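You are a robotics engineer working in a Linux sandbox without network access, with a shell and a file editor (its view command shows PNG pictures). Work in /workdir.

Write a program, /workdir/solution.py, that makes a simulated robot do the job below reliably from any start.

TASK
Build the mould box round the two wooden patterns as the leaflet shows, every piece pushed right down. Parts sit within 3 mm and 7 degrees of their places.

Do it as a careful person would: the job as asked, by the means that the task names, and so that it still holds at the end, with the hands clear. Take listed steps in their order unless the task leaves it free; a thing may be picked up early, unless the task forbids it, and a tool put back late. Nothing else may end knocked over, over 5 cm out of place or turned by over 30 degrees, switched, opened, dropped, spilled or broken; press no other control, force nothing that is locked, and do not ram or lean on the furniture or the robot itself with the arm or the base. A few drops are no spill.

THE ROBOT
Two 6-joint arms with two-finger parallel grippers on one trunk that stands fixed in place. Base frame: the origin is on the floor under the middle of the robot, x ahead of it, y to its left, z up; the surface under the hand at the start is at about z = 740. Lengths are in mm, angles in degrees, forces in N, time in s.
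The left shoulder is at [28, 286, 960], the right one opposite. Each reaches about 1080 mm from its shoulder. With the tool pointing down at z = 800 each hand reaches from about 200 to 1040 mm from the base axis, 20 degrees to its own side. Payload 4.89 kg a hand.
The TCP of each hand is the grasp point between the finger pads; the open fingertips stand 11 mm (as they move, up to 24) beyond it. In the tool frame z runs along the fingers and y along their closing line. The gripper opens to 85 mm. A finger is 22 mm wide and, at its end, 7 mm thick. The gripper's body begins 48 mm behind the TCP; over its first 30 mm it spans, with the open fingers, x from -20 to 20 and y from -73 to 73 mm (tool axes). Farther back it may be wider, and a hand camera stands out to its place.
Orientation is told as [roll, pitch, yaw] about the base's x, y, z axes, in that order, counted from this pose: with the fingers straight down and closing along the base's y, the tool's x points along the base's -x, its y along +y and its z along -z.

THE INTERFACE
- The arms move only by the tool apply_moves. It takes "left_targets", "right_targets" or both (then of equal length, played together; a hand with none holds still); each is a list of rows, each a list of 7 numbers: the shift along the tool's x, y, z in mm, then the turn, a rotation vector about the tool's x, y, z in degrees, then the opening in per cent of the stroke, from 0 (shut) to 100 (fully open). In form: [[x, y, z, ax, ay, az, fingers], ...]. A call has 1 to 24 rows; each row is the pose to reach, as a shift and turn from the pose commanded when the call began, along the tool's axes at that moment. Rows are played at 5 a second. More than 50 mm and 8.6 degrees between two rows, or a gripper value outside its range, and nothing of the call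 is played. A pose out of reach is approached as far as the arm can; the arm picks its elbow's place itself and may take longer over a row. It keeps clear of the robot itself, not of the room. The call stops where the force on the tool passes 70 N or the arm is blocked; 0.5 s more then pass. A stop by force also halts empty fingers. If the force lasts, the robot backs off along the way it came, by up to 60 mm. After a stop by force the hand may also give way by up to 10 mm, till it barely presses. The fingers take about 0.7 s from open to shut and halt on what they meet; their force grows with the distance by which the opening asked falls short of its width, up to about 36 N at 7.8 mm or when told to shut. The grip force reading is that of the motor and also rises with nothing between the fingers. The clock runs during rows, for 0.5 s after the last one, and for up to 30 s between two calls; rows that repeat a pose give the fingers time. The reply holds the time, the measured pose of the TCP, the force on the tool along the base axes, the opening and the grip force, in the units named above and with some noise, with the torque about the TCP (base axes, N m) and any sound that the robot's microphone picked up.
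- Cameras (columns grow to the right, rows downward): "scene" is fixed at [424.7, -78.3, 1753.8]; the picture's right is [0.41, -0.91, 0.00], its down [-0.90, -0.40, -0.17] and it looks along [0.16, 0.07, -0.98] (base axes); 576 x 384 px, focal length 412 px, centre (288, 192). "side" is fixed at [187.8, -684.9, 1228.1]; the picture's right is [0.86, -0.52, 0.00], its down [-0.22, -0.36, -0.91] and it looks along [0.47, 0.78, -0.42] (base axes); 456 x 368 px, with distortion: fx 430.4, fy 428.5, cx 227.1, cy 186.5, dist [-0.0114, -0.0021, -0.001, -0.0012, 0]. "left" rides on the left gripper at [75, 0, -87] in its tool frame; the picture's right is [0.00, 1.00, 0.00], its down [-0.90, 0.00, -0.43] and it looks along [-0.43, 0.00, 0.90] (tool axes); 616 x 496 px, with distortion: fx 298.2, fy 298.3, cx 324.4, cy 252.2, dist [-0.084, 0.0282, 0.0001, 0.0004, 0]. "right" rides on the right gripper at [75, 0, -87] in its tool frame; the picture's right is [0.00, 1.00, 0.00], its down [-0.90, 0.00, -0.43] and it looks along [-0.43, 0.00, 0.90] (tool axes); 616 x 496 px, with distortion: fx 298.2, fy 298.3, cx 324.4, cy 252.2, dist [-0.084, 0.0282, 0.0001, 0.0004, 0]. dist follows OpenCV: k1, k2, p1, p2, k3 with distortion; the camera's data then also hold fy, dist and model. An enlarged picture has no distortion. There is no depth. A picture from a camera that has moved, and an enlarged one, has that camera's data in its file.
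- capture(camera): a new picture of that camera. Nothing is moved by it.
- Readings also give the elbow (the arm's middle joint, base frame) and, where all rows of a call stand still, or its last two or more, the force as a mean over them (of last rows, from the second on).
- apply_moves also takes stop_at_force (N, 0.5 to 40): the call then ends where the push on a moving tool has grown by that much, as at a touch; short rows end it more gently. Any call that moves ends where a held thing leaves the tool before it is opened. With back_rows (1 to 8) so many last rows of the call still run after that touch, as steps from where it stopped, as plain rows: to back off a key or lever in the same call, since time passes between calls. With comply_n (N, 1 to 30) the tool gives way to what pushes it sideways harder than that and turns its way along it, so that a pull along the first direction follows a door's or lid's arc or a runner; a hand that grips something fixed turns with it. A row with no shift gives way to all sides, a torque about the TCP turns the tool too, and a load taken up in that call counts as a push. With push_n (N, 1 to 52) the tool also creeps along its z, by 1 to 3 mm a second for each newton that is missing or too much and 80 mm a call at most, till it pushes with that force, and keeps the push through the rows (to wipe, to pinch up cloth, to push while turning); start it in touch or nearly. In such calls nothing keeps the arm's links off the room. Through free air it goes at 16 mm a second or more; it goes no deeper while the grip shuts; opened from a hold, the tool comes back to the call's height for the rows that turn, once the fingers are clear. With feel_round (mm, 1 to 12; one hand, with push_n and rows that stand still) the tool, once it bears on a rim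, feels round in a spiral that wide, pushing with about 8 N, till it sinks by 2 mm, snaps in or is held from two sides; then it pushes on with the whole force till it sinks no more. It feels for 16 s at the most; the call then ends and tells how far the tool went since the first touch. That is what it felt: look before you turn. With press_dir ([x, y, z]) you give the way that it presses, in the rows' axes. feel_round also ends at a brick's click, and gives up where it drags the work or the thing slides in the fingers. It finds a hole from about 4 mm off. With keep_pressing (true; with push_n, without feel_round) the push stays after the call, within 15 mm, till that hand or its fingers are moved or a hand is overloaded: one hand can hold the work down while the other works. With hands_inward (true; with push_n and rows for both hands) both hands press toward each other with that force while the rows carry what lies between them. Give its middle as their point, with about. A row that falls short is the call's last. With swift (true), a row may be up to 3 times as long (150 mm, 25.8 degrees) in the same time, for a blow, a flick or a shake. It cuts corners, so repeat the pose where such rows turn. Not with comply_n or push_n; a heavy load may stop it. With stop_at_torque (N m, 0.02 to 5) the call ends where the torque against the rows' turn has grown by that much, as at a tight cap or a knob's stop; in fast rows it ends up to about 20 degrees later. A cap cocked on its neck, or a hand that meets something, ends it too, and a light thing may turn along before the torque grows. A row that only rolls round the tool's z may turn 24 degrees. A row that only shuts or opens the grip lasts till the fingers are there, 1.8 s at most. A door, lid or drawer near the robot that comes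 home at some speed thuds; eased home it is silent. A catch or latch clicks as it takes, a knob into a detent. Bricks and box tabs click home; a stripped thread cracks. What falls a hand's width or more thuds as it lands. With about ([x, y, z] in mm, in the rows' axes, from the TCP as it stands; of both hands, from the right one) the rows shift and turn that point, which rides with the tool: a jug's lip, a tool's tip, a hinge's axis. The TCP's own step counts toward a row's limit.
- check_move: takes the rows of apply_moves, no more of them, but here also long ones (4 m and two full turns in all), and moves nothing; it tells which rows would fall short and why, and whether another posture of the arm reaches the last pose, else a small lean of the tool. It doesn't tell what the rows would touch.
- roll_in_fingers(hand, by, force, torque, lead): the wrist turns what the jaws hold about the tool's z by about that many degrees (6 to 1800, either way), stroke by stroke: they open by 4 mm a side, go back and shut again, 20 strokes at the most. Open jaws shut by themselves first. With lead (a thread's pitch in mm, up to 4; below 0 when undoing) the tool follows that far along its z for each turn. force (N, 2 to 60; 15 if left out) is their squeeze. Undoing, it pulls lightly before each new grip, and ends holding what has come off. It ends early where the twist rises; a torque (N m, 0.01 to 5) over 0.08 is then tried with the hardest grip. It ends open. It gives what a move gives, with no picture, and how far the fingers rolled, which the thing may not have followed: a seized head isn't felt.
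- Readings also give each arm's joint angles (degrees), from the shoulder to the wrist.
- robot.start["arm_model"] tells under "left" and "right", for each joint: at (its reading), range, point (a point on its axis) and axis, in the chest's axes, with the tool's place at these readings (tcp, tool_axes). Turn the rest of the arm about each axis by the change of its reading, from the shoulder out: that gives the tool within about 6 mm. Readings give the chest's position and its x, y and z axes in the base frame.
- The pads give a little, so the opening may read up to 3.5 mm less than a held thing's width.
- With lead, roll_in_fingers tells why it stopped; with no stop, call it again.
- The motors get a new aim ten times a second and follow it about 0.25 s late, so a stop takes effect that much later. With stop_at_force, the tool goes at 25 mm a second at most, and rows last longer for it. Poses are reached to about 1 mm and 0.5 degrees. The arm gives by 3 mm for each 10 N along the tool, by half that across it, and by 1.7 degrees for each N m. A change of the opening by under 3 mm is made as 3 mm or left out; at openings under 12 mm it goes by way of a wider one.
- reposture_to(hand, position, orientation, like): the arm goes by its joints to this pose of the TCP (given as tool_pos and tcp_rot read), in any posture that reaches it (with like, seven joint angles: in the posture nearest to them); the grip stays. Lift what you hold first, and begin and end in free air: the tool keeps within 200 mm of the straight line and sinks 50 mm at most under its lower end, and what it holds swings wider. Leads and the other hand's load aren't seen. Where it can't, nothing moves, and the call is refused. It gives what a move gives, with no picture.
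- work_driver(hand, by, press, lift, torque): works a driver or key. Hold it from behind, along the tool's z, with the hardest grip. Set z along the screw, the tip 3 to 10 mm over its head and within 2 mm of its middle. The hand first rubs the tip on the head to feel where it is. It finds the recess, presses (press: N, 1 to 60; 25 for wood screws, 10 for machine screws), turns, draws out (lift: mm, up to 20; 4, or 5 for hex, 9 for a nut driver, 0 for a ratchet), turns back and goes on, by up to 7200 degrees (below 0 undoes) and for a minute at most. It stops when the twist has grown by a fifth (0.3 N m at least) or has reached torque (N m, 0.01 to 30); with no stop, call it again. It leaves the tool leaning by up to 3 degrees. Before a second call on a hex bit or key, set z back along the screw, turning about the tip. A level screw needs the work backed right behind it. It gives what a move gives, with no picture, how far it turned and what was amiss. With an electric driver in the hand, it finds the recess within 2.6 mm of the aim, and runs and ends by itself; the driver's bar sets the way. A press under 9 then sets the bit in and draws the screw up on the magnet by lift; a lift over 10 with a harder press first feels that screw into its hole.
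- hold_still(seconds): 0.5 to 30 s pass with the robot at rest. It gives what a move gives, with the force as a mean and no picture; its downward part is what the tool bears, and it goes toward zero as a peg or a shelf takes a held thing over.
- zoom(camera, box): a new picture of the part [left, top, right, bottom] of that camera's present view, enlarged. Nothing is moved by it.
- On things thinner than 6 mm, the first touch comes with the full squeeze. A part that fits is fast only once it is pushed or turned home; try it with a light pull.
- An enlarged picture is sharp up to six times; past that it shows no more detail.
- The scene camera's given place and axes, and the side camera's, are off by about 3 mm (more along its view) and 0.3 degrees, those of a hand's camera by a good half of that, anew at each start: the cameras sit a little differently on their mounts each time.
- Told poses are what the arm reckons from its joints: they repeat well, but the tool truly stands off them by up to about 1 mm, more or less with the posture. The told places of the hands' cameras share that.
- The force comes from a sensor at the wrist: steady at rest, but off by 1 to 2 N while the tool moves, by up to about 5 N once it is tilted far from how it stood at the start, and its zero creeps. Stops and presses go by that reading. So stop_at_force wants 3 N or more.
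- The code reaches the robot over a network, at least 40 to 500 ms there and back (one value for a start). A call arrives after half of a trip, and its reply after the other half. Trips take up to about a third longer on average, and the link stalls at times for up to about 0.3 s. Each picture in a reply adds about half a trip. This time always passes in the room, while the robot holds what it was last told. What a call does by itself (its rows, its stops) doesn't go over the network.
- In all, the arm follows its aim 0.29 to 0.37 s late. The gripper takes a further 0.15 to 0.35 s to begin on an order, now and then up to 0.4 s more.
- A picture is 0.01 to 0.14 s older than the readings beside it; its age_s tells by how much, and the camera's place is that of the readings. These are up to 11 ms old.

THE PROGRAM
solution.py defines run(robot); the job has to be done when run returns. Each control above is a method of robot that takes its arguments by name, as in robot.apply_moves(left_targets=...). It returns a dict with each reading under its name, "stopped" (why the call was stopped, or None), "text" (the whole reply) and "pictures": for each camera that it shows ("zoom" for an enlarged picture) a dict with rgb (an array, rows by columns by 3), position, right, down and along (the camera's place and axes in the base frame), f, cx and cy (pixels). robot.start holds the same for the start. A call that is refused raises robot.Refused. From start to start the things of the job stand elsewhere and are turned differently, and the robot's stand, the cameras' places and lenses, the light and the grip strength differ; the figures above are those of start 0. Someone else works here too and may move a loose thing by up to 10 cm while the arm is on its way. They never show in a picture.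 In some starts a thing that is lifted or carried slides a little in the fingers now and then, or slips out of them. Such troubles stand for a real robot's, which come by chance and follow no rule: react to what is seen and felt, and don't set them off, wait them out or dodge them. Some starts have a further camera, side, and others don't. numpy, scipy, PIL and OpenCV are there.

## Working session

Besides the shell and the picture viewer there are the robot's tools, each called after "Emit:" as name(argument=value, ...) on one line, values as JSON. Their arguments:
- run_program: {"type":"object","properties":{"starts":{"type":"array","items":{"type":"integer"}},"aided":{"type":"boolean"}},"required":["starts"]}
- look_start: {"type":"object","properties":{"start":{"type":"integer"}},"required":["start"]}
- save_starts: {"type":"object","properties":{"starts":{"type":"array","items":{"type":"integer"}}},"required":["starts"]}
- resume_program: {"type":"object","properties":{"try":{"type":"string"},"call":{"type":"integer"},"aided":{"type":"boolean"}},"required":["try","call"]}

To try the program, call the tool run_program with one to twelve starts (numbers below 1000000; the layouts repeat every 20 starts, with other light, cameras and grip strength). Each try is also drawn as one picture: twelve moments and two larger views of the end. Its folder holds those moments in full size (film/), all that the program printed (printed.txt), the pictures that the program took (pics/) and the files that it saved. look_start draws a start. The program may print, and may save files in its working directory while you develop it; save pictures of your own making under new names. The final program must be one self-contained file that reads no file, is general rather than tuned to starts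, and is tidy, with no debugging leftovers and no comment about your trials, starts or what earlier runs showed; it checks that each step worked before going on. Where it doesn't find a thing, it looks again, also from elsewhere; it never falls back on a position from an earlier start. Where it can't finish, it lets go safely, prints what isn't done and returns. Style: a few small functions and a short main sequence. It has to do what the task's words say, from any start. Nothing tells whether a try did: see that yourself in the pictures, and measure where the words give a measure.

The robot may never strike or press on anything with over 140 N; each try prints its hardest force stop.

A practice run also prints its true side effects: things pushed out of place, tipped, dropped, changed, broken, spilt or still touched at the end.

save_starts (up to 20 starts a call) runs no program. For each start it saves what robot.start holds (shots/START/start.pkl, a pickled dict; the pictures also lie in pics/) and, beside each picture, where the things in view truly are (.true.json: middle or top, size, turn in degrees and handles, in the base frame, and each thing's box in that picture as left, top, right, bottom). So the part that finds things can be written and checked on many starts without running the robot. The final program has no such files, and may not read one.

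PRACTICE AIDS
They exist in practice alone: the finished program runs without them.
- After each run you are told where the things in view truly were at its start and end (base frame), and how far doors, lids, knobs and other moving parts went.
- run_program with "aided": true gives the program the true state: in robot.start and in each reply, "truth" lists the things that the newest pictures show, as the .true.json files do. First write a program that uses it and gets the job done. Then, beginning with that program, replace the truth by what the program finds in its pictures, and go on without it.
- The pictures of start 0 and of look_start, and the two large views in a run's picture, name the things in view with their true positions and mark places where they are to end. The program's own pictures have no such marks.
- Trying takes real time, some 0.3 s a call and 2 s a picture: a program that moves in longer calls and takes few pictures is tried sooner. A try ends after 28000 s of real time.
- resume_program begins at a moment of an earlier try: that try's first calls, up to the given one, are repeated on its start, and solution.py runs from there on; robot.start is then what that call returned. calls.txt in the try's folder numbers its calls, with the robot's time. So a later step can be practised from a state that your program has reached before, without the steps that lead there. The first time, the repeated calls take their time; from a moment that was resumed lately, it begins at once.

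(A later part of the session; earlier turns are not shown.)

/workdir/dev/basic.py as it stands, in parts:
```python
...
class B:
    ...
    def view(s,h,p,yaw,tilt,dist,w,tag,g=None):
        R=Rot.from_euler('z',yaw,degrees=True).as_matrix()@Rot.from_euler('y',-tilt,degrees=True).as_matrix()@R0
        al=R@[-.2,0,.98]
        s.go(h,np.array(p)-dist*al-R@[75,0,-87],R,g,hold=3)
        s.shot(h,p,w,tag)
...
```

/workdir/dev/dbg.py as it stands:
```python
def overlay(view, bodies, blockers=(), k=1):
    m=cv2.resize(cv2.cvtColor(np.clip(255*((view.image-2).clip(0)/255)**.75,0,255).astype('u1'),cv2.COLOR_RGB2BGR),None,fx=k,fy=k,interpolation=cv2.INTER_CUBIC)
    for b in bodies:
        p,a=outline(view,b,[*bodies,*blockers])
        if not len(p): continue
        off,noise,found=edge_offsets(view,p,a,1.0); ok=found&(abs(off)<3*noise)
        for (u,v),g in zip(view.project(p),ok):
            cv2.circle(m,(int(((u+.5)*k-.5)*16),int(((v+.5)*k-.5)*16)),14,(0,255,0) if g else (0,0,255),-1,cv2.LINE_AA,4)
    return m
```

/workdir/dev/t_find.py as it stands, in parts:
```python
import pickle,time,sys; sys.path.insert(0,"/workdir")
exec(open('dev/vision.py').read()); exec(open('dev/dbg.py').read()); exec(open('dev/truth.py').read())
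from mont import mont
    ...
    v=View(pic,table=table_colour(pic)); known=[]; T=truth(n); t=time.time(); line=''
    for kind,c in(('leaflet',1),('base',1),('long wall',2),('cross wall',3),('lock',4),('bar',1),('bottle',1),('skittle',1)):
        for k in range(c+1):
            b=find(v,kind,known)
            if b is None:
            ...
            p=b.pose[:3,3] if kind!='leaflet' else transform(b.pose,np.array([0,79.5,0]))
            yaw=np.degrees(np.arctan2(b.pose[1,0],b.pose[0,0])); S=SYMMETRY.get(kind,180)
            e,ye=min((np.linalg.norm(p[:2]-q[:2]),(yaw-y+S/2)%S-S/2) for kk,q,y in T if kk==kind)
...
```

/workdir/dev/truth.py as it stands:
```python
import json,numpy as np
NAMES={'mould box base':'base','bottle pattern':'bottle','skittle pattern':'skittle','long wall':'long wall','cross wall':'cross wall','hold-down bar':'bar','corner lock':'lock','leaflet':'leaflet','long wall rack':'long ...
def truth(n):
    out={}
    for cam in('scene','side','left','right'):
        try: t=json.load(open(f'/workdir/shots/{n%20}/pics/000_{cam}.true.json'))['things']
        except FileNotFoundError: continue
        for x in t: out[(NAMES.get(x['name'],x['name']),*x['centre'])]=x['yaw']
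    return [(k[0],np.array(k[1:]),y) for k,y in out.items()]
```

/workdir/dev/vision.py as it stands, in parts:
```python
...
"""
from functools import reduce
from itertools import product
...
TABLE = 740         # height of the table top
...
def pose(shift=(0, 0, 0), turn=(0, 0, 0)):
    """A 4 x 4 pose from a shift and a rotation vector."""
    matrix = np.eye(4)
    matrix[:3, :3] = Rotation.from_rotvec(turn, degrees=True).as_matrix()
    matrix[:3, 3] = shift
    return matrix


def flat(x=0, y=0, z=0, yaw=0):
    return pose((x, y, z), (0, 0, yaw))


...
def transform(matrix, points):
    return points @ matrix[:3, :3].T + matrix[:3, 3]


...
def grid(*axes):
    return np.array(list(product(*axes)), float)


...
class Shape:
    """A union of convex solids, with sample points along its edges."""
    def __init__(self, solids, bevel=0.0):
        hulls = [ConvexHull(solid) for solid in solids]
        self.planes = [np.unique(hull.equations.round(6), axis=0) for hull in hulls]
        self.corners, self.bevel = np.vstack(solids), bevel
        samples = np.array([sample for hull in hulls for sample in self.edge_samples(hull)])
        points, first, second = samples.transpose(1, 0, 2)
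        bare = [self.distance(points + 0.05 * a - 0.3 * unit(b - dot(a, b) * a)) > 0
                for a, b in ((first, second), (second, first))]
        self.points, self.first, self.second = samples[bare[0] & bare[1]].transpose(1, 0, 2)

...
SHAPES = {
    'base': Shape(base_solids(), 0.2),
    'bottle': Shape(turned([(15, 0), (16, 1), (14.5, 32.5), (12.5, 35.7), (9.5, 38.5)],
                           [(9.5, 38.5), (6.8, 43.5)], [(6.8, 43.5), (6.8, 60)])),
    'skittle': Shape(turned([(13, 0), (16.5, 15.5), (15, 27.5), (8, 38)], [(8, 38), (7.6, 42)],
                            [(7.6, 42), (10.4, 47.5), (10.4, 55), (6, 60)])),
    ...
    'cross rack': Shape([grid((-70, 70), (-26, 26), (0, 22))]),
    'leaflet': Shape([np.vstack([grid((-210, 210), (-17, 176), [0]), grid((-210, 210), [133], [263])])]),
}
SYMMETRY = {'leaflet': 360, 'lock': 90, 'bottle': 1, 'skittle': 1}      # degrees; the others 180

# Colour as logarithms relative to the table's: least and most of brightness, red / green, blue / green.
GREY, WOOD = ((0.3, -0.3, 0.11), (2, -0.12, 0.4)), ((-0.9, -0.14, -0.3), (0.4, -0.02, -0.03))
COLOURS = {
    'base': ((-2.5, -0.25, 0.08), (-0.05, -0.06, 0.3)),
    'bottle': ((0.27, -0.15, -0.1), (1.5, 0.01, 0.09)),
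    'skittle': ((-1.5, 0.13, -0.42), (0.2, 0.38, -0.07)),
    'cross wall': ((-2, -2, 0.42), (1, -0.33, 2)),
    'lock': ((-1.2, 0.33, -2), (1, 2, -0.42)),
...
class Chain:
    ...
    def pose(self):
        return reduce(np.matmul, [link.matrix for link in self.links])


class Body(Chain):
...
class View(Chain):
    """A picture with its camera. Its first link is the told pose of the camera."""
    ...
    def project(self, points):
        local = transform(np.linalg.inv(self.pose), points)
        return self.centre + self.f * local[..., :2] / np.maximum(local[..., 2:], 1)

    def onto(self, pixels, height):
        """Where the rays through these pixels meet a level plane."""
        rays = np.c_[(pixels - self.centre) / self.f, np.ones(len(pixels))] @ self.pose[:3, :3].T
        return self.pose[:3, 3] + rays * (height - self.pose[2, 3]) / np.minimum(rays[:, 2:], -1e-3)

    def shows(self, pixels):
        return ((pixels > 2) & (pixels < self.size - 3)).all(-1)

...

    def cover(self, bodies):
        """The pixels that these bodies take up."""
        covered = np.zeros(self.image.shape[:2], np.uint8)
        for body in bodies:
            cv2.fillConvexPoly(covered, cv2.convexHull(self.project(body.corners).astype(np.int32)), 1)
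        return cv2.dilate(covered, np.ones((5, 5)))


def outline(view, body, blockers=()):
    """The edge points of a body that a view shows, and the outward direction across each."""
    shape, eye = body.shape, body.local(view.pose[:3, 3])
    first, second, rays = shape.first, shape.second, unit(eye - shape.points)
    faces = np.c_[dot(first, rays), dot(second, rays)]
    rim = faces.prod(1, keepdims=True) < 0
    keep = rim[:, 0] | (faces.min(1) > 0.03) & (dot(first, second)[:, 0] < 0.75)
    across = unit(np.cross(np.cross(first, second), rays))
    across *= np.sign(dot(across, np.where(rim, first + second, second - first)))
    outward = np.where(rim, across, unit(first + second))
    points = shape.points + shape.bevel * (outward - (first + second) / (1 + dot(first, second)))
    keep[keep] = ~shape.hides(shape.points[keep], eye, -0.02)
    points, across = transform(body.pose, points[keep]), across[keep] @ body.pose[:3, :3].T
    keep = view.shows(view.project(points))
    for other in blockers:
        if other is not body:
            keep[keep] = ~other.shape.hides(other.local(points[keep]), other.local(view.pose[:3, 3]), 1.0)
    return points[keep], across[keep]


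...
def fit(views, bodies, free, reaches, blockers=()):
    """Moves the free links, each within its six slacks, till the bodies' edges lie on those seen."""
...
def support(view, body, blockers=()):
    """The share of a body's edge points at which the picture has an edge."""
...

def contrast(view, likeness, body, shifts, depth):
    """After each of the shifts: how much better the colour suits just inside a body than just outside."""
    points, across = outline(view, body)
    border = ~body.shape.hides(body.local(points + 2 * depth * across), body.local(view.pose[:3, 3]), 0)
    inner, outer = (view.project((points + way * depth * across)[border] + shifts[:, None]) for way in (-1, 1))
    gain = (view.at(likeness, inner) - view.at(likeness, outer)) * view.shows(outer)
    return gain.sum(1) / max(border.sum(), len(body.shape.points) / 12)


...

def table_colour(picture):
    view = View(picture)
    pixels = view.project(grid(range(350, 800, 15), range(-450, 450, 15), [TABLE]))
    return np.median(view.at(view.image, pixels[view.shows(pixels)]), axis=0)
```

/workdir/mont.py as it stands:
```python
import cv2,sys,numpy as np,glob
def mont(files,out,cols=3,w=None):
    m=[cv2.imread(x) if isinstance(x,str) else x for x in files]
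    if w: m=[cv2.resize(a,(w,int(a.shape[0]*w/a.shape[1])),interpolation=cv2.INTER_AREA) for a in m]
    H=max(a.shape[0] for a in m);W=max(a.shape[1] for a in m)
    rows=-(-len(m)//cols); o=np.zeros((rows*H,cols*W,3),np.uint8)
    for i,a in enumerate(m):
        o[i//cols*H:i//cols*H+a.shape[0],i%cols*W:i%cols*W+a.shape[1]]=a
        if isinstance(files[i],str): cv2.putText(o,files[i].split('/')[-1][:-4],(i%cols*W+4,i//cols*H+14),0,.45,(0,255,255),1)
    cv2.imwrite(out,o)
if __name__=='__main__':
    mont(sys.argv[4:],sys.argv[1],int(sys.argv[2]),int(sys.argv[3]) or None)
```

```bash
cd /workdir; python3 - <<'E'
s=open('dev/vision.py').read()
s=s.replace("self.corners, self.bevel = np.vstack(solids), bevel","self.solids, self.corners, self.bevel = solids, np.vstack(solids), bevel")
a=s.index("    def cover(self, bodies):"); b=s.index("def outline(")
s=s[:a]+'''    def cover(self, bodies):
        """The pixels that these bodies take up."""
        covered = np.zeros(self.image.shape[:2], np.uint8)
        for body in bodies:
            for solid in body.shape.solids:
                corners = (16 * self.project(transform(body.pose, solid))).clip(-1e6, 1e6).astype(np.int32)
                cv2.fillConvexPoly(covered, cv2.convexHull(corners), 1, shift=4)
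        return covered

    def shrunk(self, factor):
        small = copy(self)
        small.image = cv2.resize(self.image, None, fx=1 / factor, fy=1 / factor, interpolation=cv2.INTER_AREA)
        small.f, small.centre = self.f / factor, (self.centre + 0.5) / factor - 0.5
        small.size = np.array(small.image.shape[1::-1])
        return small


'''+s[b:]
s=s.replace("from functools import reduce","from copy import copy\nfrom functools import reduce")
a=s.index("def contrast("); b=s.index("def table_colour(")
s=s[:a]+'''def grown(mask, pixels):
    return cv2.dilate(mask, cv2.getStructuringElement(cv2.MORPH_ELLIPSE, (2 * pixels + 1,) * 2))


def match(view, likeness, blob, body):
    """Slides a body's silhouette over a blob. Gives how much better the colour suits inside than
    round it at the best place, and the shift to there in pixels."""
    inside = view.cover([body])
    ring = grown(inside, 2) - inside
    x, y, w, h = cv2.boundingRect(ring)
    if not w:
        return 0, np.zeros(2)
    stencil = (inside / inside.sum() - ring / ring.sum())[y:y + h, x:x + w].astype(np.float32)
    left, top, width, height = cv2.boundingRect(blob)
    anchor = np.array([left + width // 2 - x, top + height // 2 - y]).clip(0, (w - 1, h - 1))
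    padded = cv2.copyMakeBorder(likeness, h, h, w, w, cv2.BORDER_REPLICATE)
    u, v = (left + w, top + h) - anchor
    ratings = cv2.matchTemplate(padded[v:v + height + h - 1, u:u + width + w - 1], stencil, cv2.TM_CCORR)
    _, best, _, place = cv2.minMaxLoc(ratings)
    return best, np.array([left - x, top - y]) + place - anchor


def search(view, likeness, blob, kind, foot):
    """The place and turn at which a thing suits a blob best: the rating and the body."""
    left, top, width, height = cv2.boundingRect(blob)
    pixel, level = np.array([[left + width // 2, top + height // 2]]), foot + min(SHAPES[kind].size[2] / 2, 30)
    for _ in range(2):
        place = view.onto(pixel, level)[0, :2]
        hits = [(*match(view, likeness, blob, Body(kind, flat(*place, foot, yaw))), yaw)
                for yaw in range(0, SYMMETRY.get(kind, 180), 4)]
        rating, shift, yaw = max(hits, key=lambda hit: hit[0])
        pixel = pixel + shift
    return rating, Body(kind, flat(*view.onto(pixel, level)[0, :2], foot, yaw))


def find(view, kind, known):
    """The clearest thing of a kind that a view shows besides the known ones, or None."""
    size, foot = SHAPES[kind].size, TABLE + 6 * ('wall' in kind)
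    pixel = np.linalg.norm(view.onto(view.size[None] / 2, foot) - view.pose[:3, 3]) / view.f
    factor = max(1, round(max(size[0] / 90, 0.8) / pixel))
    small, step, hits = view.shrunk(factor), factor * pixel, []
    likeness = (small.likeness(kind) * (1 - grown(small.cover(known), 1))).astype(np.float32)
    mask = cv2.morphologyEx((likeness > 0.4).astype(np.uint8), cv2.MORPH_OPEN, np.ones((2, 2)))
    mask = grown(mask, 2) * small.cover([Body('workspace', flat(z=TABLE))])
    for blob in cv2.findContours(mask, cv2.RETR_EXTERNAL, cv2.CHAIN_APPROX_NONE)[0]:
        if cv2.contourArea(blob) * step ** 2 > size[0] * max(size[1], 20) / 4:
            hits.append(search(small, likeness, blob, kind, foot))
    for rating, body in sorted(hits, key=lambda hit: -hit[0]):
        if rating > 0.3:
            fit([view], [body], {body.links[0]: (5, 5, 1, 0, 0, 5)}, step * np.array([3, 2, 1.5, 1, 0.7]), known)
            body.dbg = rating, support(view, body, known)
            if support(view, body, known) > 0.5:
                return body
    return None


'''+s[b:]
s=s.replace("        samples = np.array([sample","        self.size = np.ptp(self.corners, axis=0)\n        samples = np.array([sample")
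s=s.replace("    'leaflet': Shape(","    'workspace': Shape([grid((220, 950), (-550, 550), (0, 1))]),\n    'leaflet': Shape(")
open('dev/vision.py','w').write(s)
E
python3 dev/t_find.py p 0 1 2 3 4 5 6 7 8 9
```

```text
0 6.6s  le 5/-0 (0.67,1.00) ba 5/0 (0.87,0.99) lo 4/-0 (0.80,0.92) lo 5/3 (0.72,0.86) lo!EXTRA 256/85 (0.64,0.66) cr 6/-0 (0.69,0.88) cr 6/-1 (0.67,0.84) cr 7/-1 (0.66,0.87) lo 5/7 (0.75,0.95) lo 7/-16 (0.70,0.64) lo 4/-18 (0.69,0.65) lo 5/11 (0.61,0.99) ba 6/0 (0.73,0.71) ba!EXTRA 281/65 (0.31,0.60) bo 5/0 (0.74,0.89) sk 6/0 (0.75,0.84) sk!EXTRA 446/0 (0.45,0.52)
1 6.8s  le 11/0 (0.74,1.00) ba 10/-0 (0.90,0.98) lo 10/-1 (0.76,0.89) lo 10/-0 (0.71,0.81) lo!EXTRA 363/-75 (0.43,0.58) cr 9/0 (0.77,1.00) cr 11/-0 (0.71,0.99) cr 9/-0 (0.59,0.71) lo 13/-9 (0.72,0.69) lo 11/-3 (0.70,0.96) lo 11/-1 (0.69,0.99) lo 10/-0 (0.65,0.82) ba 10/0 (0.88,1.00) bo 9/0 (0.83,0.91) sk 10/-0 (0.81,0.91)
2 9.5s  le 5/-0 (0.65,1.00) ba 4/-1 (0.88,0.99) lo 5/0 (0.74,0.91) lo 436/74 (0.55,0.64) lo!EXTRA 5/0 (0.39,0.87) cr 3/-0 (0.60,0.85) cr 3/-0 (0.54,0.92) cr 3/-0 (0.50,0.81) cr!EXTRA 196/-39 (0.36,0.54) lo 4/-11 (0.77,0.77) lo 3/-14 (0.70,0.76) lo 5/1 (0.67,0.95) lo 4/-6 (0.63,0.91) ba 457/-71 (0.50,0.66) ba!EXTRA 472/-89 (0.43,0.58) bo 4/-0 (0.74,0.94) sk 3/0 (0.75,0.82)
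3 5.9s  le 25/-1 (0.54,0.61) ba 7/0 (0.89,0.94) lo 12/-1 (0.77,0.78) lo 13/-1 (0.66,0.75) lo!EXTRA 292/-61 (0.63,0.54) cr 6/-0 (0.63,0.82) cr 8/-4 (0.63,0.68) cr 6/0 (0.57,0.74) lo 5/-3 (0.70,0.86) lo 6/2 (0.60,0.87) lo 5/-4 (0.56,0.92) lo 5/-24 (0.52,0.66) ba 9/-0 (0.75,0.74) bo 7/-0 (0.70,0.83) sk 7/0 (0.70,0.83)
4 4.7s  le 5/0 (0.53,1.00) ba 5/0 (0.91,0.98) lo 7/0 (0.79,0.92) lo 360/-10 (0.72,0.95) lo!EXTRA 4/3 (0.63,0.72) cr 6/-1 (0.66,0.83) cr 6/-0 (0.65,0.66) cr 6/-1 (0.54,0.87) lo 5/7 (0.72,0.89) lo 6/-21 (0.72,0.56) lo 5/1 (0.69,0.76) lo 6/3 (0.68,0.90) ba 4/0 (0.79,1.00) ba!EXTRA 531/-6 (0.58,0.51) bo 5/-0 (0.41,0.97) sk 5/-0 (0.73,0.90)
5 4.9s  le 32/180 (0.48,0.55) ba 4/-0 (0.88,0.92) lo 3/-0 (0.75,0.78) lo 7/-0 (0.72,0.79) cr 4/0 (0.67,0.90) cr 13/-0 (0.60,0.58) cr 3/0 (0.46,0.78) lo 4/3 (0.72,0.88) lo 3/27 (0.68,0.51) lo 3/0 (0.67,0.94) lo 3/28 (0.60,0.51) ba 3/-0 (0.62,0.83) bo 3/-0 (0.65,0.90) sk 3/0 (0.70,0.78)
6 5.6s  le 5/0 (0.67,1.00) ba 4/0 (0.83,0.94) lo 4/-0 (0.72,0.86) lo 5/-0 (0.68,0.79) lo!EXTRA 325/43 (0.62,0.60) cr 5/-0 (0.50,1.00) cr 15/2 (0.49,0.88) cr 5/1 (0.43,0.90) lo 6/-2 (0.67,0.94) lo 4/-9 (0.61,0.95) lo 7/6 (0.60,0.97) lo 5/-17 (0.57,0.73) ba 3/0 (0.76,0.93) bo 4/-0 (0.72,0.94) sk 4/-0 (0.76,0.82)
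7 6.3s  MISSING leaflet; ba 2/0 (0.91,0.99) lo 3/1 (0.77,0.85) lo 3/1 (0.70,0.84) lo!EXTRA 304/-4 (0.53,0.76) cr 2/1 (0.70,0.79) cr 2/1 (0.53,0.87) cr 3/1 (0.48,0.89) lo 3/6 (0.70,0.97) lo 3/-9 (0.64,0.85) lo 2/0 (0.64,0.88) lo 2/5 (0.61,1.00) ba 2/-0 (0.67,0.68) ba!EXTRA 123/31 (0.62,0.74) bo 3/-0 (0.65,1.00) sk 3/-0 (0.77,0.89) sk!EXTRA 590/0 (0.35,0.81)
8 5.3s  le 13/-0 (0.56,0.89) ba 4/-1 (0.87,0.91) lo 4/2 (0.77,0.82) lo 3/-1 (0.81,0.90) lo!EXTRA 380/-42 (0.59,0.79) cr 6/-5 (0.54,0.65) cr 8/-1 (0.54,0.79) cr 5/-0 (0.52,0.84) lo 6/-7 (0.65,0.80) lo 8/14 (0.64,0.89) lo 6/15 (0.60,0.93) lo 6/-1 (0.54,1.00) ba 6/-1 (0.74,0.75) ba!EXTRA 578/-74 (0.47,0.73) bo 6/0 (0.83,0.96) sk 5/-0 (0.75,0.89)
9 4.1s  le 6/-0 (0.69,1.00) ba 6/-0 (0.93,0.99) lo 5/-0 (0.74,0.84) lo 6/0 (0.69,0.87) lo!EXTRA 221/-35 (0.43,0.80) cr 6/-0 (0.85,1.00) cr 6/-0 (0.78,0.86) cr 7/-0 (0.60,0.69) lo 9/-9 (0.70,0.92) lo 6/9 (0.66,0.89) lo 8/-8 (0.63,0.96) lo 3/34 (0.53,0.51) ba 4/-1 (0.85,1.00) bo 5/-0 (0.75,1.00) sk 5/0 (0.73,0.81)
```

```bash
cd /workdir; python3 - <<'E'
s=open('dev/vision.py').read()
s=s.replace('''    ring = grown(inside, 2) - inside
''','''    ring, inside = grown(inside, 2) - inside, grown(1 - inside, 3) * inside
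''')
s=s.replace("    if not w:\n","    if not inside.any():\n")
s=s.replace("SYMMETRY = {'leaflet': 360, 'lock': 90, 'bottle': 1, 'skittle': 1}      # degrees; the others 180","TURNS = {'leaflet': range(-135, -45, 2), 'lock': range(0, 90, 6), 'bottle': [0], 'skittle': [0]}")
s=s.replace("for yaw in range(0, SYMMETRY.get(kind, 180), 4)]","for yaw in TURNS.get(kind, range(0, 180, 3))]")
s=s.replace('''    """The clearest thing of a kind that a view shows besides the known ones, or None."""''','''    """Yields what may be things of a kind in a view, besides the known ones, the likeliest first."""''')
s=s.replace('''            if support(view, body, known) > 0.5:
                return body
    return None
''','''            yield body
''')
open('dev/vision.py','w').write(s)
s=open('dev/t_find.py').read()
s=s.replace("b=find(v,kind,known)","b=next(find(v,kind,known),None)").replace("S=SYMMETRY.get(kind,180)","S={'leaflet':360,'lock':90,'bottle':1,'skittle':1}.get(kind,180)")
s=s.replace("for k in range(c+1):","for k in range(c):")
s=s.replace("(('leaflet',1),('base',1),('long wall',2),('cross wall',3),('lock',4),('bar',1),('bottle',1),('skittle',1))","KINDS")
s=s.replace("ims=[]","ims=[]\nKINDS=(('leaflet',1),('base',1),('long wall',2),('bar',1),('bottle',1),('skittle',1)) if sys.argv[1]=='p' else (('leaflet',1),('base',1))")
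open('dev/t_find.py','w').write(s)
E
python3 dev/t_find.py p 0 1 2 3 4 5 6 7 8 9;  python3 dev/t_find.py s 10 11 12 13 14 15 16 17 18 19
```

```text
  File "/workdir/dev/t_find.py", line 9
    for kind,c inKINDS:
               ^^^^^^^
SyntaxError: invalid syntax
  File "/workdir/dev/t_find.py", line 9
    for kind,c inKINDS:
               ^^^^^^^
SyntaxError: invalid syntax
```

```bash
cd /workdir; sed -i 's/inKINDS/in KINDS/' dev/t_find.py; python3 dev/t_find.py p 0 1 2 3 4 5 6 7 8 9;  python3 dev/t_find.py s 10 11 12 13 14 15 16 17 18 19
```

```text
0 4.0s  le 5/-0 (0.82,1.00) ba 5/0 (0.55,0.99) lo 4/-0 (0.66,0.92) lo 5/-0 (0.56,0.92) ba 6/0 (0.62,0.71) bo 5/0 (0.63,0.89) sk 6/0 (0.64,0.84)
1 3.1s  le 11/0 (0.84,1.00) ba 10/-0 (0.66,0.98) lo 10/-1 (0.70,0.89) lo 10/-0 (0.58,0.81) ba 10/0 (0.84,1.00) bo 9/0 (0.72,0.91) sk 10/-0 (0.67,0.91)
2 4.1s  le 5/-0 (0.78,1.00) ba 4/-1 (0.53,0.99) lo 436/74 (0.59,0.63) lo 5/0 (0.52,0.91) ba 486/-71 (0.44,0.63) bo 4/-0 (0.60,0.93) sk 3/0 (0.57,0.82)
3 3.0s  le 8/-0 (0.59,1.00) ba 7/0 (0.49,0.94) lo 12/-1 (0.71,0.78) lo 13/-1 (0.60,0.75) ba 9/-0 (0.69,0.74) bo 7/-0 (0.60,0.83) sk 7/0 (0.57,0.83)
4 2.2s  le 5/0 (0.66,1.00) ba 5/0 (0.60,0.98) lo 470/8 (0.67,0.56) lo 7/0 (0.61,0.91) ba 531/-6 (0.50,0.53) bo 5/0 (0.38,0.97) sk 5/-0 (0.56,0.89)
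5 3.1s  le 4/-0 (0.48,0.94) ba 9/-0 (0.52,0.58) lo 3/-0 (0.78,0.79) lo 7/-0 (0.76,0.79) ba 3/-0 (0.44,0.83) bo 3/-0 (0.55,0.92) sk 3/0 (0.57,0.78)
6 3.5s  le 5/0 (0.71,1.00) ba 3/0 (0.40,0.68) lo 8/-0 (0.68,0.83) lo 8/-0 (0.67,0.79) ba 3/0 (0.69,0.94) bo 4/-0 (0.63,0.94) sk 4/-0 (0.66,0.82)
7 3.4s  le 5/1 (0.49,0.91) ba 2/0 (0.59,0.99) lo 12/1 (0.58,0.74) lo 3/1 (0.51,0.93) ba 2/-0 (0.53,0.69) bo 3/-0 (0.54,1.00) sk 3/-0 (0.65,0.89)
8 2.0s  le 3/-0 (0.50,1.00) ba 4/-1 (0.57,0.91) lo 4/2 (0.60,0.82) lo 3/-1 (0.70,0.90) ba 6/-1 (0.67,0.75) bo 6/0 (0.77,0.96) sk 5/-0 (0.66,0.89)
9 2.3s  le 6/-0 (0.81,1.00) ba 6/-0 (0.66,0.99) lo 5/-0 (0.63,0.84) lo 6/0 (0.53,0.87) ba 4/-1 (0.82,1.00) bo 5/-0 (0.63,1.00) sk 5/0 (0.59,0.81)Traceback (most recent call last):
  File "/workdir/dev/t_find.py", line 17, in <module>
    e,ye=min((np.linalg.norm(p[:2]-q[:2]),(yaw-y+S/2)%S-S/2) for kk,q,y in T if kk==kind)
         ~~~^^^^^^^^^^^^^^^^^^^^^^^^^^^^^^^^^^^^^^^^^^^^^^^^^^^^^^^^^^^^^^^^^^^^^^^^^^^^^
ValueError: min() iterable argument is empty
```

```bash
cd /workdir; sed -i 's/e,ye=min((np.linalg.norm(p\[:2\]-q\[:2\]),(yaw-y+S\/2)%S-S\/2) for kk,q,y in T if kk==kind)/e,ye=min([(np.linalg.norm(p[:2]-q[:2]),(yaw-y+S\/2)%S-S\/2) for kk,q,y in T if kk==kind],default=(-1,0))/' dev/t_find.py
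python3 dev/t_find.py s 10 11 12 13 14 15 16 17 18 19; cp /tmp/m.png /tmp/m1.png
sed -i 's/ring, inside = grown(inside, 2) - inside, grown(1 - inside, 3) \* inside/ring = grown(inside, 2) - inside/' dev/vision.py;  python3 dev/t_find.py p 0 1 2 3 4 5 6 7 8 9 | cut -c1-60;  python3 dev/t_find.py s 10 11 12 13 14 15 16 17 18 19
```

```text
10 1.4s  le -1/0 (0.76,0.87) ba 7/0 (0.70,0.97)
11 1.3s  le -1/0 (0.64,1.00) ba 3/-1 (0.53,0.81)
12 1.5s  le 5/-0 (0.57,0.84) ba 4/1 (0.49,0.99)
13 1.0s  le 9/0 (0.43,0.98) ba 16/-0 (0.54,0.72)
14 1.7s  le -1/0 (0.81,1.00) ba 3/-1 (0.68,0.92)
15 1.4s  le -1/0 (0.72,1.00) ba 2/-1 (0.57,0.99)
16 1.5s  le -1/0 (0.84,1.00) ba 539/-1 (0.47,0.38)
17 1.3s  le 4/-0 (0.72,1.00) ba 7/-0 (0.52,0.96)
18 0.8s  le 10/1 (0.67,0.85) ba 8/0 (0.55,0.99)
19 1.4s  MISSING leaflet; ba 3/-0 (0.35,0.97)
0 3.8s  le 5/-0 (0.71,1.00) ba 5/0 (0.87,0.99) lo 4/-0 (0.80
1 2.8s  le 11/0 (0.73,1.00) ba 10/-0 (0.89,0.98) lo 10/-1 (0
2 3.9s  le 5/-0 (0.65,1.00) ba 10/-1 (0.88,0.73) lo 5/0 (0.7
3 2.9s  le 8/-0 (0.52,1.00) ba 7/0 (0.89,0.94) lo 12/-1 (0.7
4 2.4s  le 5/0 (0.56,1.00) ba 5/0 (0.91,0.98) lo 7/0 (0.80,0
5 2.9s  le 4/-0 (0.41,0.93) ba 9/-0 (0.88,0.58) lo 7/-0 (0.7
6 3.3s  le 5/0 (0.67,1.00) ba 4/0 (0.83,0.94) lo 8/-0 (0.71,
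7 3.1s  le 5/1 (0.45,0.91) ba 2/0 (0.91,0.99) lo 3/1 (0.77,0
8 1.8s  le 3/-0 (0.43,1.00) ba 4/-1 (0.87,0.91) lo 4/2 (0.75
9 2.1s  le 6/-0 (0.69,1.00) ba 6/-0 (0.93,0.99) lo 5/-0 (0.7
10 1.4s  le -1/0 (0.66,0.86) ba 7/0 (0.92,0.97)
11 1.3s  le -1/0 (0.57,0.35) ba 5/-1 (0.86,0.99)
12 1.4s  le 5/-0 (0.57,0.84) ba 4/1 (0.92,0.99)
13 0.9s  le 9/0 (0.39,0.97) ba 9/-0 (0.87,0.98)
14 1.6s  le -1/0 (0.72,1.00) ba 3/-1 (0.90,0.92)
15 1.4s  le -1/0 (0.64,1.00) ba 2/-1 (0.88,0.99)
16 1.5s  le -1/0 (0.75,1.00) ba 9/0 (0.83,0.73)
17 1.2s  le 4/-0 (0.66,1.00) ba 7/-0 (0.89,0.96)
18 0.7s  le 10/1 (0.65,0.85) ba 8/0 (0.86,0.99)
19 1.3s  MISSING leaflet; ba 3/-0 (0.76,0.97)
```

View /tmp/m1.png

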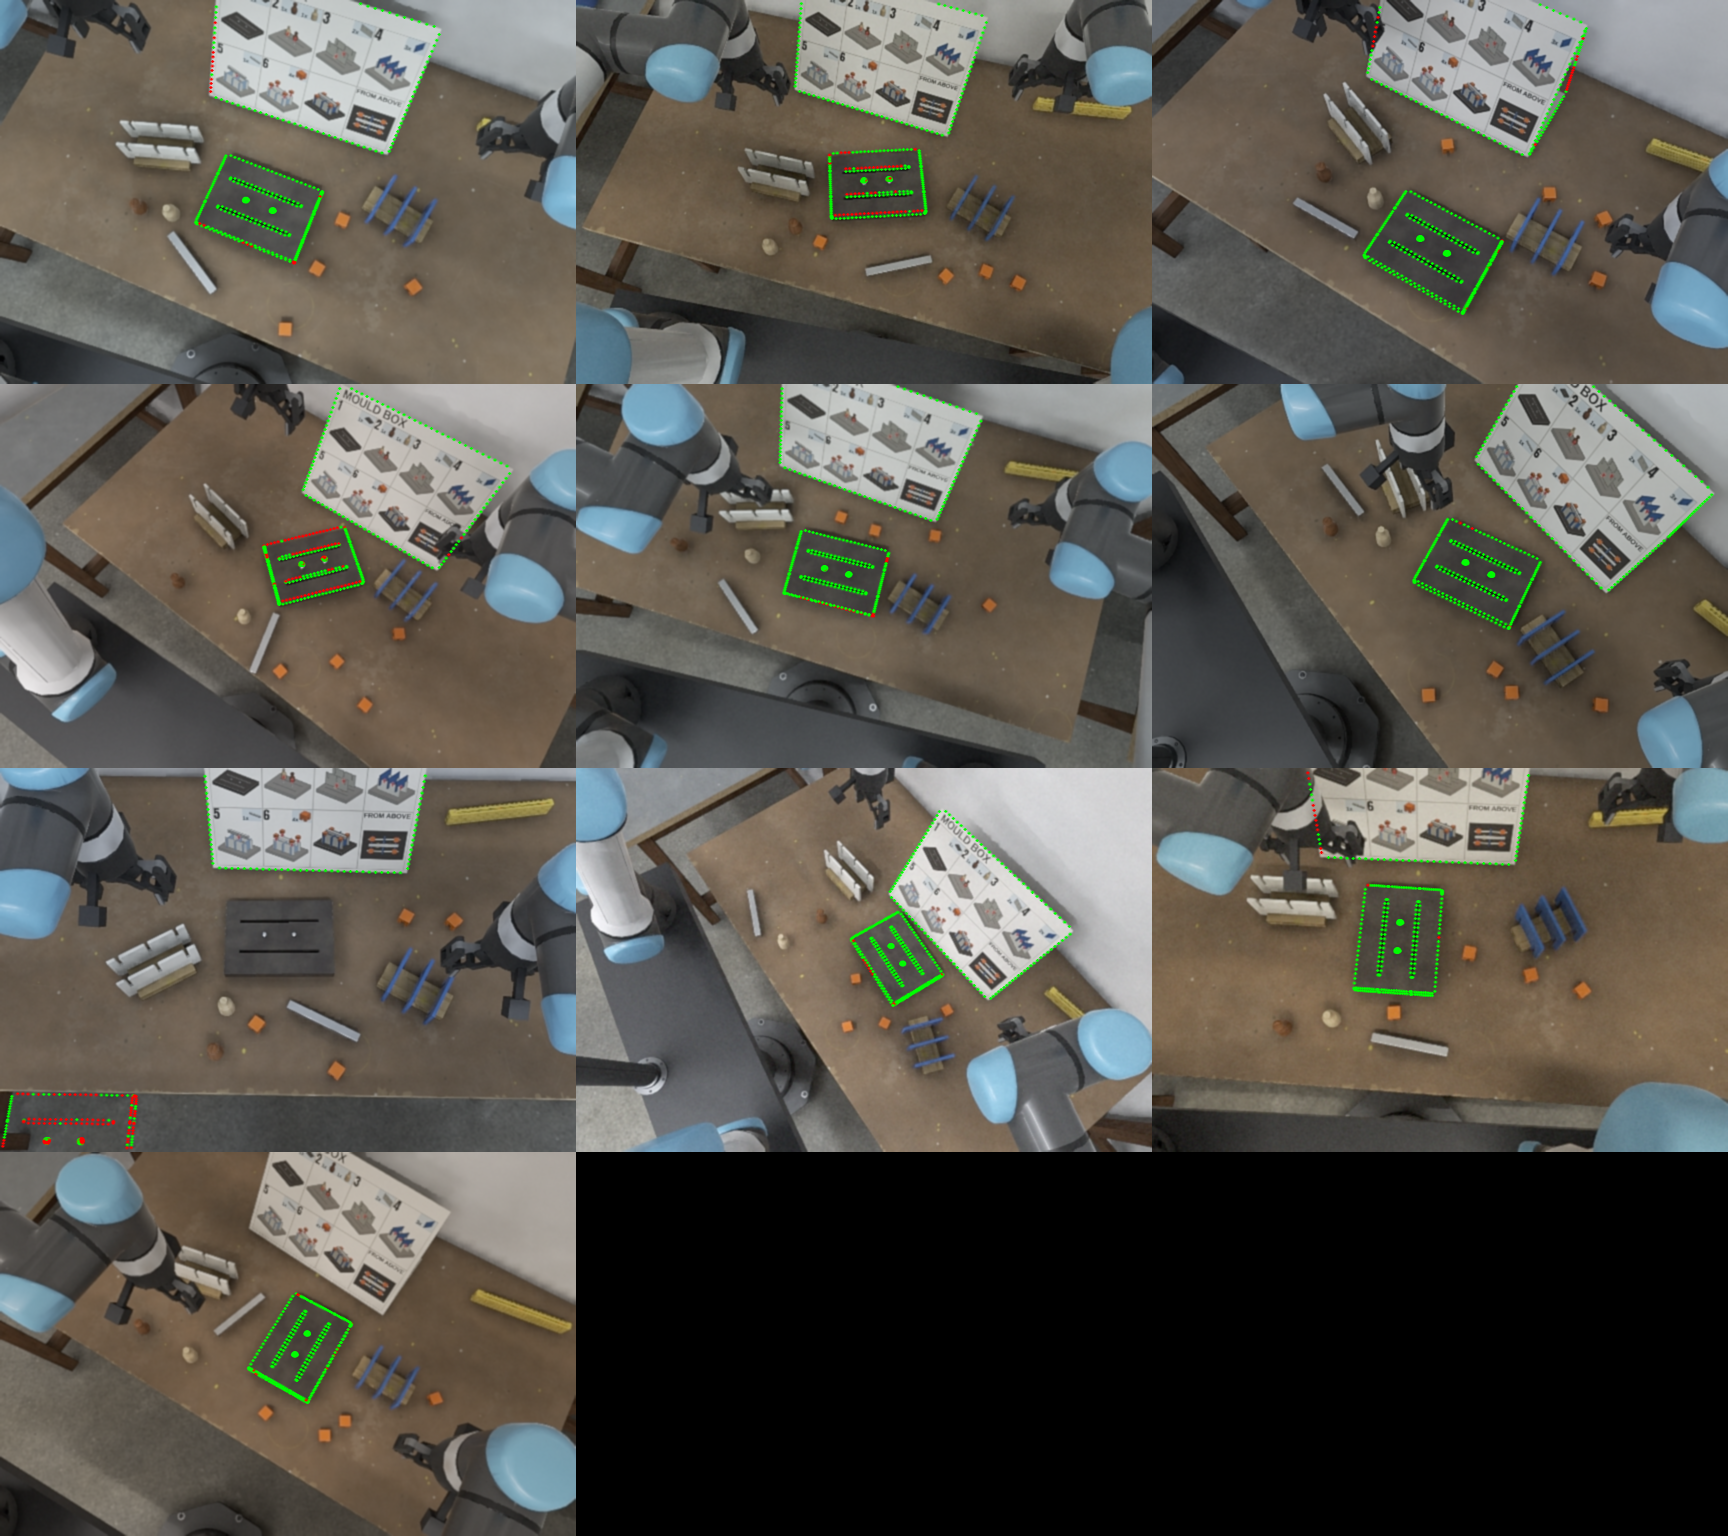

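Emit:
save_starts(starts=[20,21,22,23,24,25,26,27,28,29,30,31,32,33,34,35,36,37,38,39])

```text
shots/20: start.pkl, pics/000_scene.true.json, pics/000_right.true.json, pics/000_left.true.json, pics/000_side.true.json
shots/21: start.pkl, pics/000_scene.true.json, pics/000_right.true.json, pics/000_left.true.json, pics/000_side.true.json
shots/22: start.pkl, pics/000_scene.true.json, pics/000_right.true.json, pics/000_left.true.json, pics/000_side.true.json
shots/23: start.pkl, pics/000_scene.true.json, pics/000_right.true.json, pics/000_left.true.json, pics/000_side.true.json
shots/24: start.pkl, pics/000_scene.true.json, pics/000_right.true.json, pics/000_left.true.json, pics/000_side.true.json
shots/25: start.pkl, pics/000_scene.true.json, pics/000_right.true.json, pics/000_left.true.json, pics/000_side.true.json
shots/26: start.pkl, pics/000_scene.true.json, pics/000_right.true.json, pics/000_left.true.json, pics/000_side.true.json
shots/27: start.pkl, pics/000_scene.true.json, pics/000_right.true.json, pics/000_left.true.json, pics/000_side.true.json
shots/28: start.pkl, pics/000_scene.true.json, pics/000_right.true.json, pics/000_left.true.json, pics/000_side.true.json
shots/29: start.pkl, pics/000_scene.true.json, pics/000_right.true.json, pics/000_left.true.json, pics/000_side.true.json
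shots/30: start.pkl, pics/000_scene.true.json, pics/000_right.true.json, pics/000_left.true.json, pics/000_side.true.json
shots/31: start.pkl, pics/000_scene.true.json, pics/000_right.true.json, pics/000_left.true.json, pics/000_side.true.json
shots/32: start.pkl, pics/000_scene.true.json, pics/000_right.true.json, pics/000_left.true.json, pics/000_side.true.json
shots/33: start.pkl, pics/000_scene.true.json, pics/000_right.true.json, pics/000_left.true.json, pics/000_side.true.json
shots/34: start.pkl, pics/000_scene.true.json, pics/000_right.true.json, pics/000_left.true.json, pics/000_side.true.json
shots/35: start.pkl, pics/000_scene.true.json, pics/000_right.true.json, pics/000_left.true.json, pics/000_side.true.json
shots/36: start.pkl, pics/000_scene.true.json, pics/000_right.true.json, pics/000_left.true.json, pics/000_side.true.json
shots/37: start.pkl, pics/000_scene.true.json, pics/000_right.true.json, pics/000_left.true.json, pics/000_side.true.json
shots/38: start.pkl, pics/000_scene.true.json, pics/000_right.true.json, pics/000_left.true.json, pics/000_side.true.json
shots/39: start.pkl, pics/000_scene.true.json, pics/000_right.true.json, pics/000_left.true.json, pics/000_side.true.json
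```

```bash
cd /workdir; cat > dev/t_col.py <<'E'
import pickle,time,sys; sys.path.insert(0,"/workdir")
exec(open('dev/vision.py').read()); exec(open('dev/truth.py').read())
from collections import defaultdict
S=defaultdict(list); tabs=[]
for n in range(40):
    st=pickle.load(open(f'shots/{n}/start.pkl','rb'))
    for cam in('scene','left','right'):
        pic=st['pictures'][cam]; v=View(pic,table=table_colour(pic)); t=np.log(v.table); tabs.append((n,cam,v.table[1],t[0]-t[1],t[2]-t[1]))
        r,g,b=np.log(v.image/v.table).transpose(2,0,1); col=np.dstack([g,r-g,b-g])
        for x in json.load(open(f'shots/{n}/pics/000_{cam}.true.json'))['things']:
            k=NAMES.get(x['name'])
            if k is None: continue
            m=flat(*x['centre'][:2],x['foot_top_z'][0],x['yaw'])
            if k=='leaflet': m=m@flat(0,-79.5)
            B=Body(k,m)
            px=v.project(B.corners)
            if k!='leaflet' and not v.shows(px).all(): continue
            if cam!='scene' and k!='leaflet' and np.abs(px-v.centre).max()>230: continue
            fit([v],[B],{B.links[0]:(8,8,0,0,0,1)},[10,8,5,3,2])
            if support(v,B)<.7: continue
            mk=cv2.erode(v.cover([B]),np.ones((3,3)))>0
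            if mk.sum()>15: S[k].append((n,cam,*np.median(col[mk],0),t[0]-t[2]))
np.set_printoptions(precision=2,suppress=True,linewidth=200)
T=np.array([t[2:] for t in tabs]); print('table G,a,b',np.percentile(T,[0,5,50,95,100],axis=0).T)
for k,r in S.items():
    a=np.array([x[2:] for x in r]); print(k,len(a),'L',np.percentile(a[:,0],[0,5,50,95,100]),'a',np.percentile(a[:,1],[0,5,50,95,100]),'b',np.percentile(a[:,2],[0,5,50,95,100]))
a=np.array([x[2:] for x in S['leaflet']]); o=np.argsort(a[:,2])[:8]; print([S['leaflet'][i][:2] for i in o]); print(a[o])
pickle.dump(dict(S),open('/tmp/S.pkl','wb'))
E
python3 dev/t_col.py
```

```text
table G,a,b [[51.31 56.48 65.12 76.26 84.82]
 [ 0.1   0.14  0.2   0.25  0.33]
 [-0.34 -0.31 -0.25 -0.19 -0.14]]
base 36 L [-0.41 -0.39 -0.33 -0.26 -0.24] a [-0.13 -0.13 -0.12 -0.08 -0.05] b [0.12 0.13 0.17 0.19 0.19]
bottle 55 L [-0.08  0.36  0.59  0.77  0.8 ] a [-0.11 -0.09 -0.07 -0.03 -0.  ] b [-0.06 -0.05 -0.01  0.01  0.02]
long wall 98 L [0.15 0.34 0.73 0.92 0.98] a [-0.2  -0.19 -0.18 -0.14 -0.1 ] b [0.12 0.15 0.19 0.21 0.23]
cross wall 131 L [-0.7  -0.61 -0.2   0.15  0.21] a [-0.68 -0.59 -0.45 -0.32 -0.21] b [0.38 0.59 0.68 0.76 0.79]
bar 42 L [0.55 0.58 0.75 0.85 0.9 ] a [-0.22 -0.21 -0.2  -0.16 -0.14] b [0.19 0.2  0.25 0.27 0.27]
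lock 195 L [0.01 0.08 0.25 0.41 0.47] a [0.37 0.41 0.47 0.52 0.54] b [-0.78 -0.75 -0.64 -0.55 -0.49]
cross rack 39 L [-0.52 -0.39 -0.11  0.07  0.13] a [-0.23 -0.1  -0.06 -0.02  0.01] b [-0.11 -0.09 -0.03  0.17  0.43]
long rack 32 L [-0.31 -0.19  0.32  0.53  0.67] a [-0.18 -0.17 -0.13 -0.03 -0.03] b [-0.12 -0.12  0.11  0.19  0.2 ]
leaflet 50 L [-0.77 -0.42  0.84  0.99  1.  ] a [-0.2  -0.2  -0.18 -0.16 -0.15] b [0.15 0.19 0.21 0.23 0.24]
skittle 34 L [-0.56 -0.55 -0.31 -0.13 -0.11] a [0.16 0.21 0.24 0.26 0.28] b [-0.25 -0.23 -0.2  -0.17 -0.07]
[(26, 'scene'), (21, 'scene'), (6, 'scene'), (20, 'scene'), (27, 'scene'), (8, 'scene'), (0, 'right'), (23, 'left')]
[[ 0.93 -0.15  0.15  0.24]
 [ 0.93 -0.17  0.17  0.35]
 [ 0.91 -0.16  0.19  0.46]
 [ 0.99 -0.18  0.19  0.45]
 [ 0.96 -0.18  0.2   0.43]
 [ 0.95 -0.19  0.2   0.47]
 [ 0.1  -0.17  0.2   0.43]
 [ 0.53 -0.18  0.2   0.45]]
```

```bash
cd /workdir; python3 - <<'E'
s=open('dev/vision.py').read()
s=s.replace("GREY, WOOD = ((0.3, -0.3, 0.11), (2, -0.12, 0.4)), ((-0.9, -0.14, -0.3), (0.4, -0.02, -0.03))","GREY, WOOD = ((0.15, -0.33, 0.08), (2, -0.07, 0.38)), ((-0.9, -0.16, -0.3), (0.5, -0.02, -0.02))")
s=s.replace("((-2.5, -0.25, 0.08), (-0.05, -0.06, 0.3))","((-2.5, -0.25, 0.07), (-0.02, -0.02, 0.3))")
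s=s.replace("((-2, -2, 0.42), (1, -0.33, 2))","((-2, -2, 0.36), (1, -0.2, 2))")
s=s.replace("((-1.5, 0.13, -0.42), (0.2, 0.38, -0.07))","((-1.5, 0.12, -0.42), (0.1, 0.38, -0.04))")
s=s.replace('''    ring = grown(inside, 2) - inside
''','''    ring, inside = grown(inside, 2) - inside, inside * (1 + 3 * grown(1 - inside, 3))
''')
s=s.replace('''            fit([view], [body], {body.links[0]: (5, 5, 1, 0, 0, 5)}, step * np.array([3, 2, 1.5, 1, 0.7]), known)
            body.dbg = rating, support(view, body, known)
            yield body
''','''            body = settle(view, body, step, known)
            body.dbg = rating, support(view, body, known)
            yield body
''')
s=s.replace('''def find(view, kind, known):''','''def settle(view, rough, step, known):
    """Fits a thing from several places about a rough one, and keeps the best fit."""
    bodies = [Body(rough.kind, rough.pose @ flat(x, y)) for x, y in ((0, 0), (4, 4), (4, -4), (-4, 4), (-4, -4))]
    for body in bodies:
        fit([view], [body], {body.links[0]: (5, 5, 1, 0, 0, 5)}, step * np.array([3, 2, 1.5, 1, 0.7]), known)
    return max(bodies, key=lambda body: support(view, body, known))


def find(view, kind, known):''')
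open('dev/vision.py','w').write(s)
E
python3 dev/t_find.py s $(seq 0 39) | awk '{printf "%s | ", $0; if (NR%2==0) print ""}'; python3 dev/t_find.py p 0 1 2 3 4 5 6 7 8 9
```

```text
0 1.7s  le 5/-0 (0.73,1.00) ba 5/0 (0.83,0.99) | 1 1.1s  le 13/0 (0.67,0.89) ba 10/-0 (0.82,0.97) | 
2 1.0s  le 5/-0 (0.65,0.93) ba 4/-1 (0.79,0.99) | 3 1.6s  le 8/-0 (0.58,1.00) ba 7/0 (0.86,0.94) | 
4 1.2s  le 6/-0 (0.56,0.89) ba 5/0 (0.83,0.98) | 5 1.5s  le 739/-40 (0.49,0.35) ba 4/-0 (0.79,0.98) | 
6 1.8s  le 5/0 (0.65,0.98) ba 4/-0 (0.75,0.96) | 7 1.6s  le 5/1 (0.48,0.91) ba 2/0 (0.86,0.98) | 
8 1.2s  le 2/-0 (0.47,1.00) ba 4/-1 (0.77,0.89) | 9 1.3s  le 6/-0 (0.71,0.96) ba 6/-0 (0.86,0.98) | 
10 1.5s  le -1/0 (0.63,0.88) ba 7/0 (0.86,0.97) | 11 1.5s  le -1/0 (0.57,1.00) ba 5/-1 (0.75,0.99) | 
12 1.3s  le 5/-0 (0.58,0.84) ba 4/1 (0.84,0.99) | 13 1.1s  le 9/0 (0.41,0.97) ba 9/-0 (0.81,0.98) | 
14 1.5s  le -1/0 (0.67,1.00) ba 3/-1 (0.81,0.92) | 15 1.5s  le -1/0 (0.60,1.00) ba 2/-1 (0.80,0.99) | 
16 1.6s  le -1/0 (0.81,1.00) ba 8/0 (0.77,0.99) | 17 1.4s  le 4/-0 (0.62,1.00) ba 7/-0 (0.84,0.96) | 
18 0.8s  le 10/1 (0.66,0.85) ba 8/0 (0.81,0.99) | 19 1.6s  le -1/0 (0.40,0.44) ba 3/-0 (0.79,0.97) | 
20 1.6s  le 4/-0 (0.79,1.00) ba 4/0 (0.76,0.99) | 21 0.9s  le 5/-0 (0.48,0.83) ba 5/-0 (0.64,0.91) | 
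22 1.2s  le 10/-0 (0.56,0.79) ba 7/-1 (0.81,1.00) | 23 1.6s  le 3/0 (0.80,0.76) ba 3/1 (0.79,0.99) | 
24 1.6s  le 4/0 (0.78,1.00) ba 4/0 (0.79,0.99) | 25 1.7s  le 9/-0 (0.83,1.00) ba 8/-0 (0.85,0.95) | 
26 1.6s  le 2/0 (0.61,0.96) ba 2/-0 (0.71,0.99) | 27 1.2s  le 4/1 (0.61,1.00) ba 5/0 (0.86,0.98) | 
28 1.5s  le 6/1 (0.57,1.00) ba 5/-0 (0.83,0.97) | 29 1.5s  le 1/-0 (0.65,1.00) ba 1/-0 (0.84,0.96) | 
30 1.3s  le -1/0 (0.67,0.79) ba 4/-0 (0.81,0.97) | 31 0.6s  le -1/0 (0.47,0.94) ba 6/-1 (0.78,0.98) | 
32 1.2s  le 1/0 (0.76,0.93) ba 2/1 (0.83,0.97) | 33 1.3s  le 6/-0 (0.63,1.00) ba 7/-0 (0.78,0.97) | 
34 1.2s  le -1/0 (0.47,0.82) ba 5/-0 (0.82,0.97) | 35 1.1s  le -1/0 (0.75,0.85) ba 2/-1 (0.80,0.93) | 
36 1.7s  le -1/0 (0.61,1.00) ba 6/0 (0.69,0.97) | 37 1.7s  le 6/-1 (0.73,0.86) ba 5/-1 (0.83,0.98) | 
38 0.9s  le 5/1 (0.63,0.98) ba 7/-0 (0.79,0.99) | 39 1.4s  MISSING leaflet; ba 3/-0 (0.71,0.96) | 
0 5.9s  le 5/-0 (0.72,1.00) ba 5/0 (0.84,0.99) lo 5/-0 (0.71,0.92) lo 4/-0 (0.76,0.92) ba 6/0 (0.72,0.71) bo 5/0 (0.67,0.90) sk 6/0 (0.68,0.84)
1 3.9s  le 11/0 (0.72,1.00) ba 10/-0 (0.79,0.98) lo 10/-1 (0.82,0.89) lo 10/-0 (0.76,0.82) ba 10/0 (0.84,1.00) bo 9/-0 (0.76,0.92) sk 10/0 (0.73,0.91)
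2 4.9s  le 5/-0 (0.72,1.00) ba 4/-1 (0.79,0.99) lo 5/0 (0.67,0.91) lo 442/73 (0.54,0.72) ba 480/-71 (0.56,0.71) bo 4/0 (0.65,0.94) sk 4/0 (0.69,0.85)
3 3.1s  le 8/-0 (0.57,1.00) ba 7/0 (0.86,0.94) lo 8/-0 (0.82,0.82) lo 8/-0 (0.73,0.81) ba 8/-0 (0.81,0.77) bo 7/-0 (0.63,0.85) sk 7/0 (0.66,0.83)
4 2.5s  le 5/0 (0.49,1.00) ba 5/0 (0.83,0.98) lo 7/0 (0.76,0.91) lo 362/-10 (0.66,1.00) ba 4/0 (0.82,1.00) bo 5/0 (0.39,0.97) sk 5/-0 (0.65,0.90)
5 3.1s  le 4/-0 (0.44,0.94) ba 4/-0 (0.81,0.92) lo 7/-0 (0.85,0.76) lo 7/-0 (0.85,0.79) ba 3/-0 (0.59,0.83) bo 3/-0 (0.58,0.94) sk 4/0 (0.65,0.80)
6 3.1s  le 5/0 (0.69,1.00) ba 4/0 (0.80,0.94) lo 4/-0 (0.81,0.86) lo 5/-0 (0.75,0.80) ba 3/0 (0.80,0.94) bo 4/-0 (0.66,0.94) sk 4/-0 (0.71,0.85)
7 3.4s  le 5/1 (0.49,0.92) ba 2/0 (0.86,0.99) lo 3/1 (0.66,0.84) lo 3/1 (0.74,0.85) ba 8/-0 (0.62,0.74) bo 3/-0 (0.56,1.00) sk 3/-0 (0.71,0.92)
8 2.9s  le 3/-0 (0.47,1.00) ba 4/-1 (0.83,0.91) lo 2/-0 (0.68,0.87) lo 3/-1 (0.73,0.90) ba 6/-1 (0.78,0.76) bo 6/0 (0.79,0.96) sk 5/0 (0.73,0.89)
9 3.1s  le 6/-0 (0.73,1.00) ba 6/-0 (0.86,0.99) lo 5/0 (0.75,0.85) lo 6/0 (0.68,0.87) ba 4/-1 (0.87,1.00) bo 5/-0 (0.67,1.00) sk 6/0 (0.66,0.84)
```

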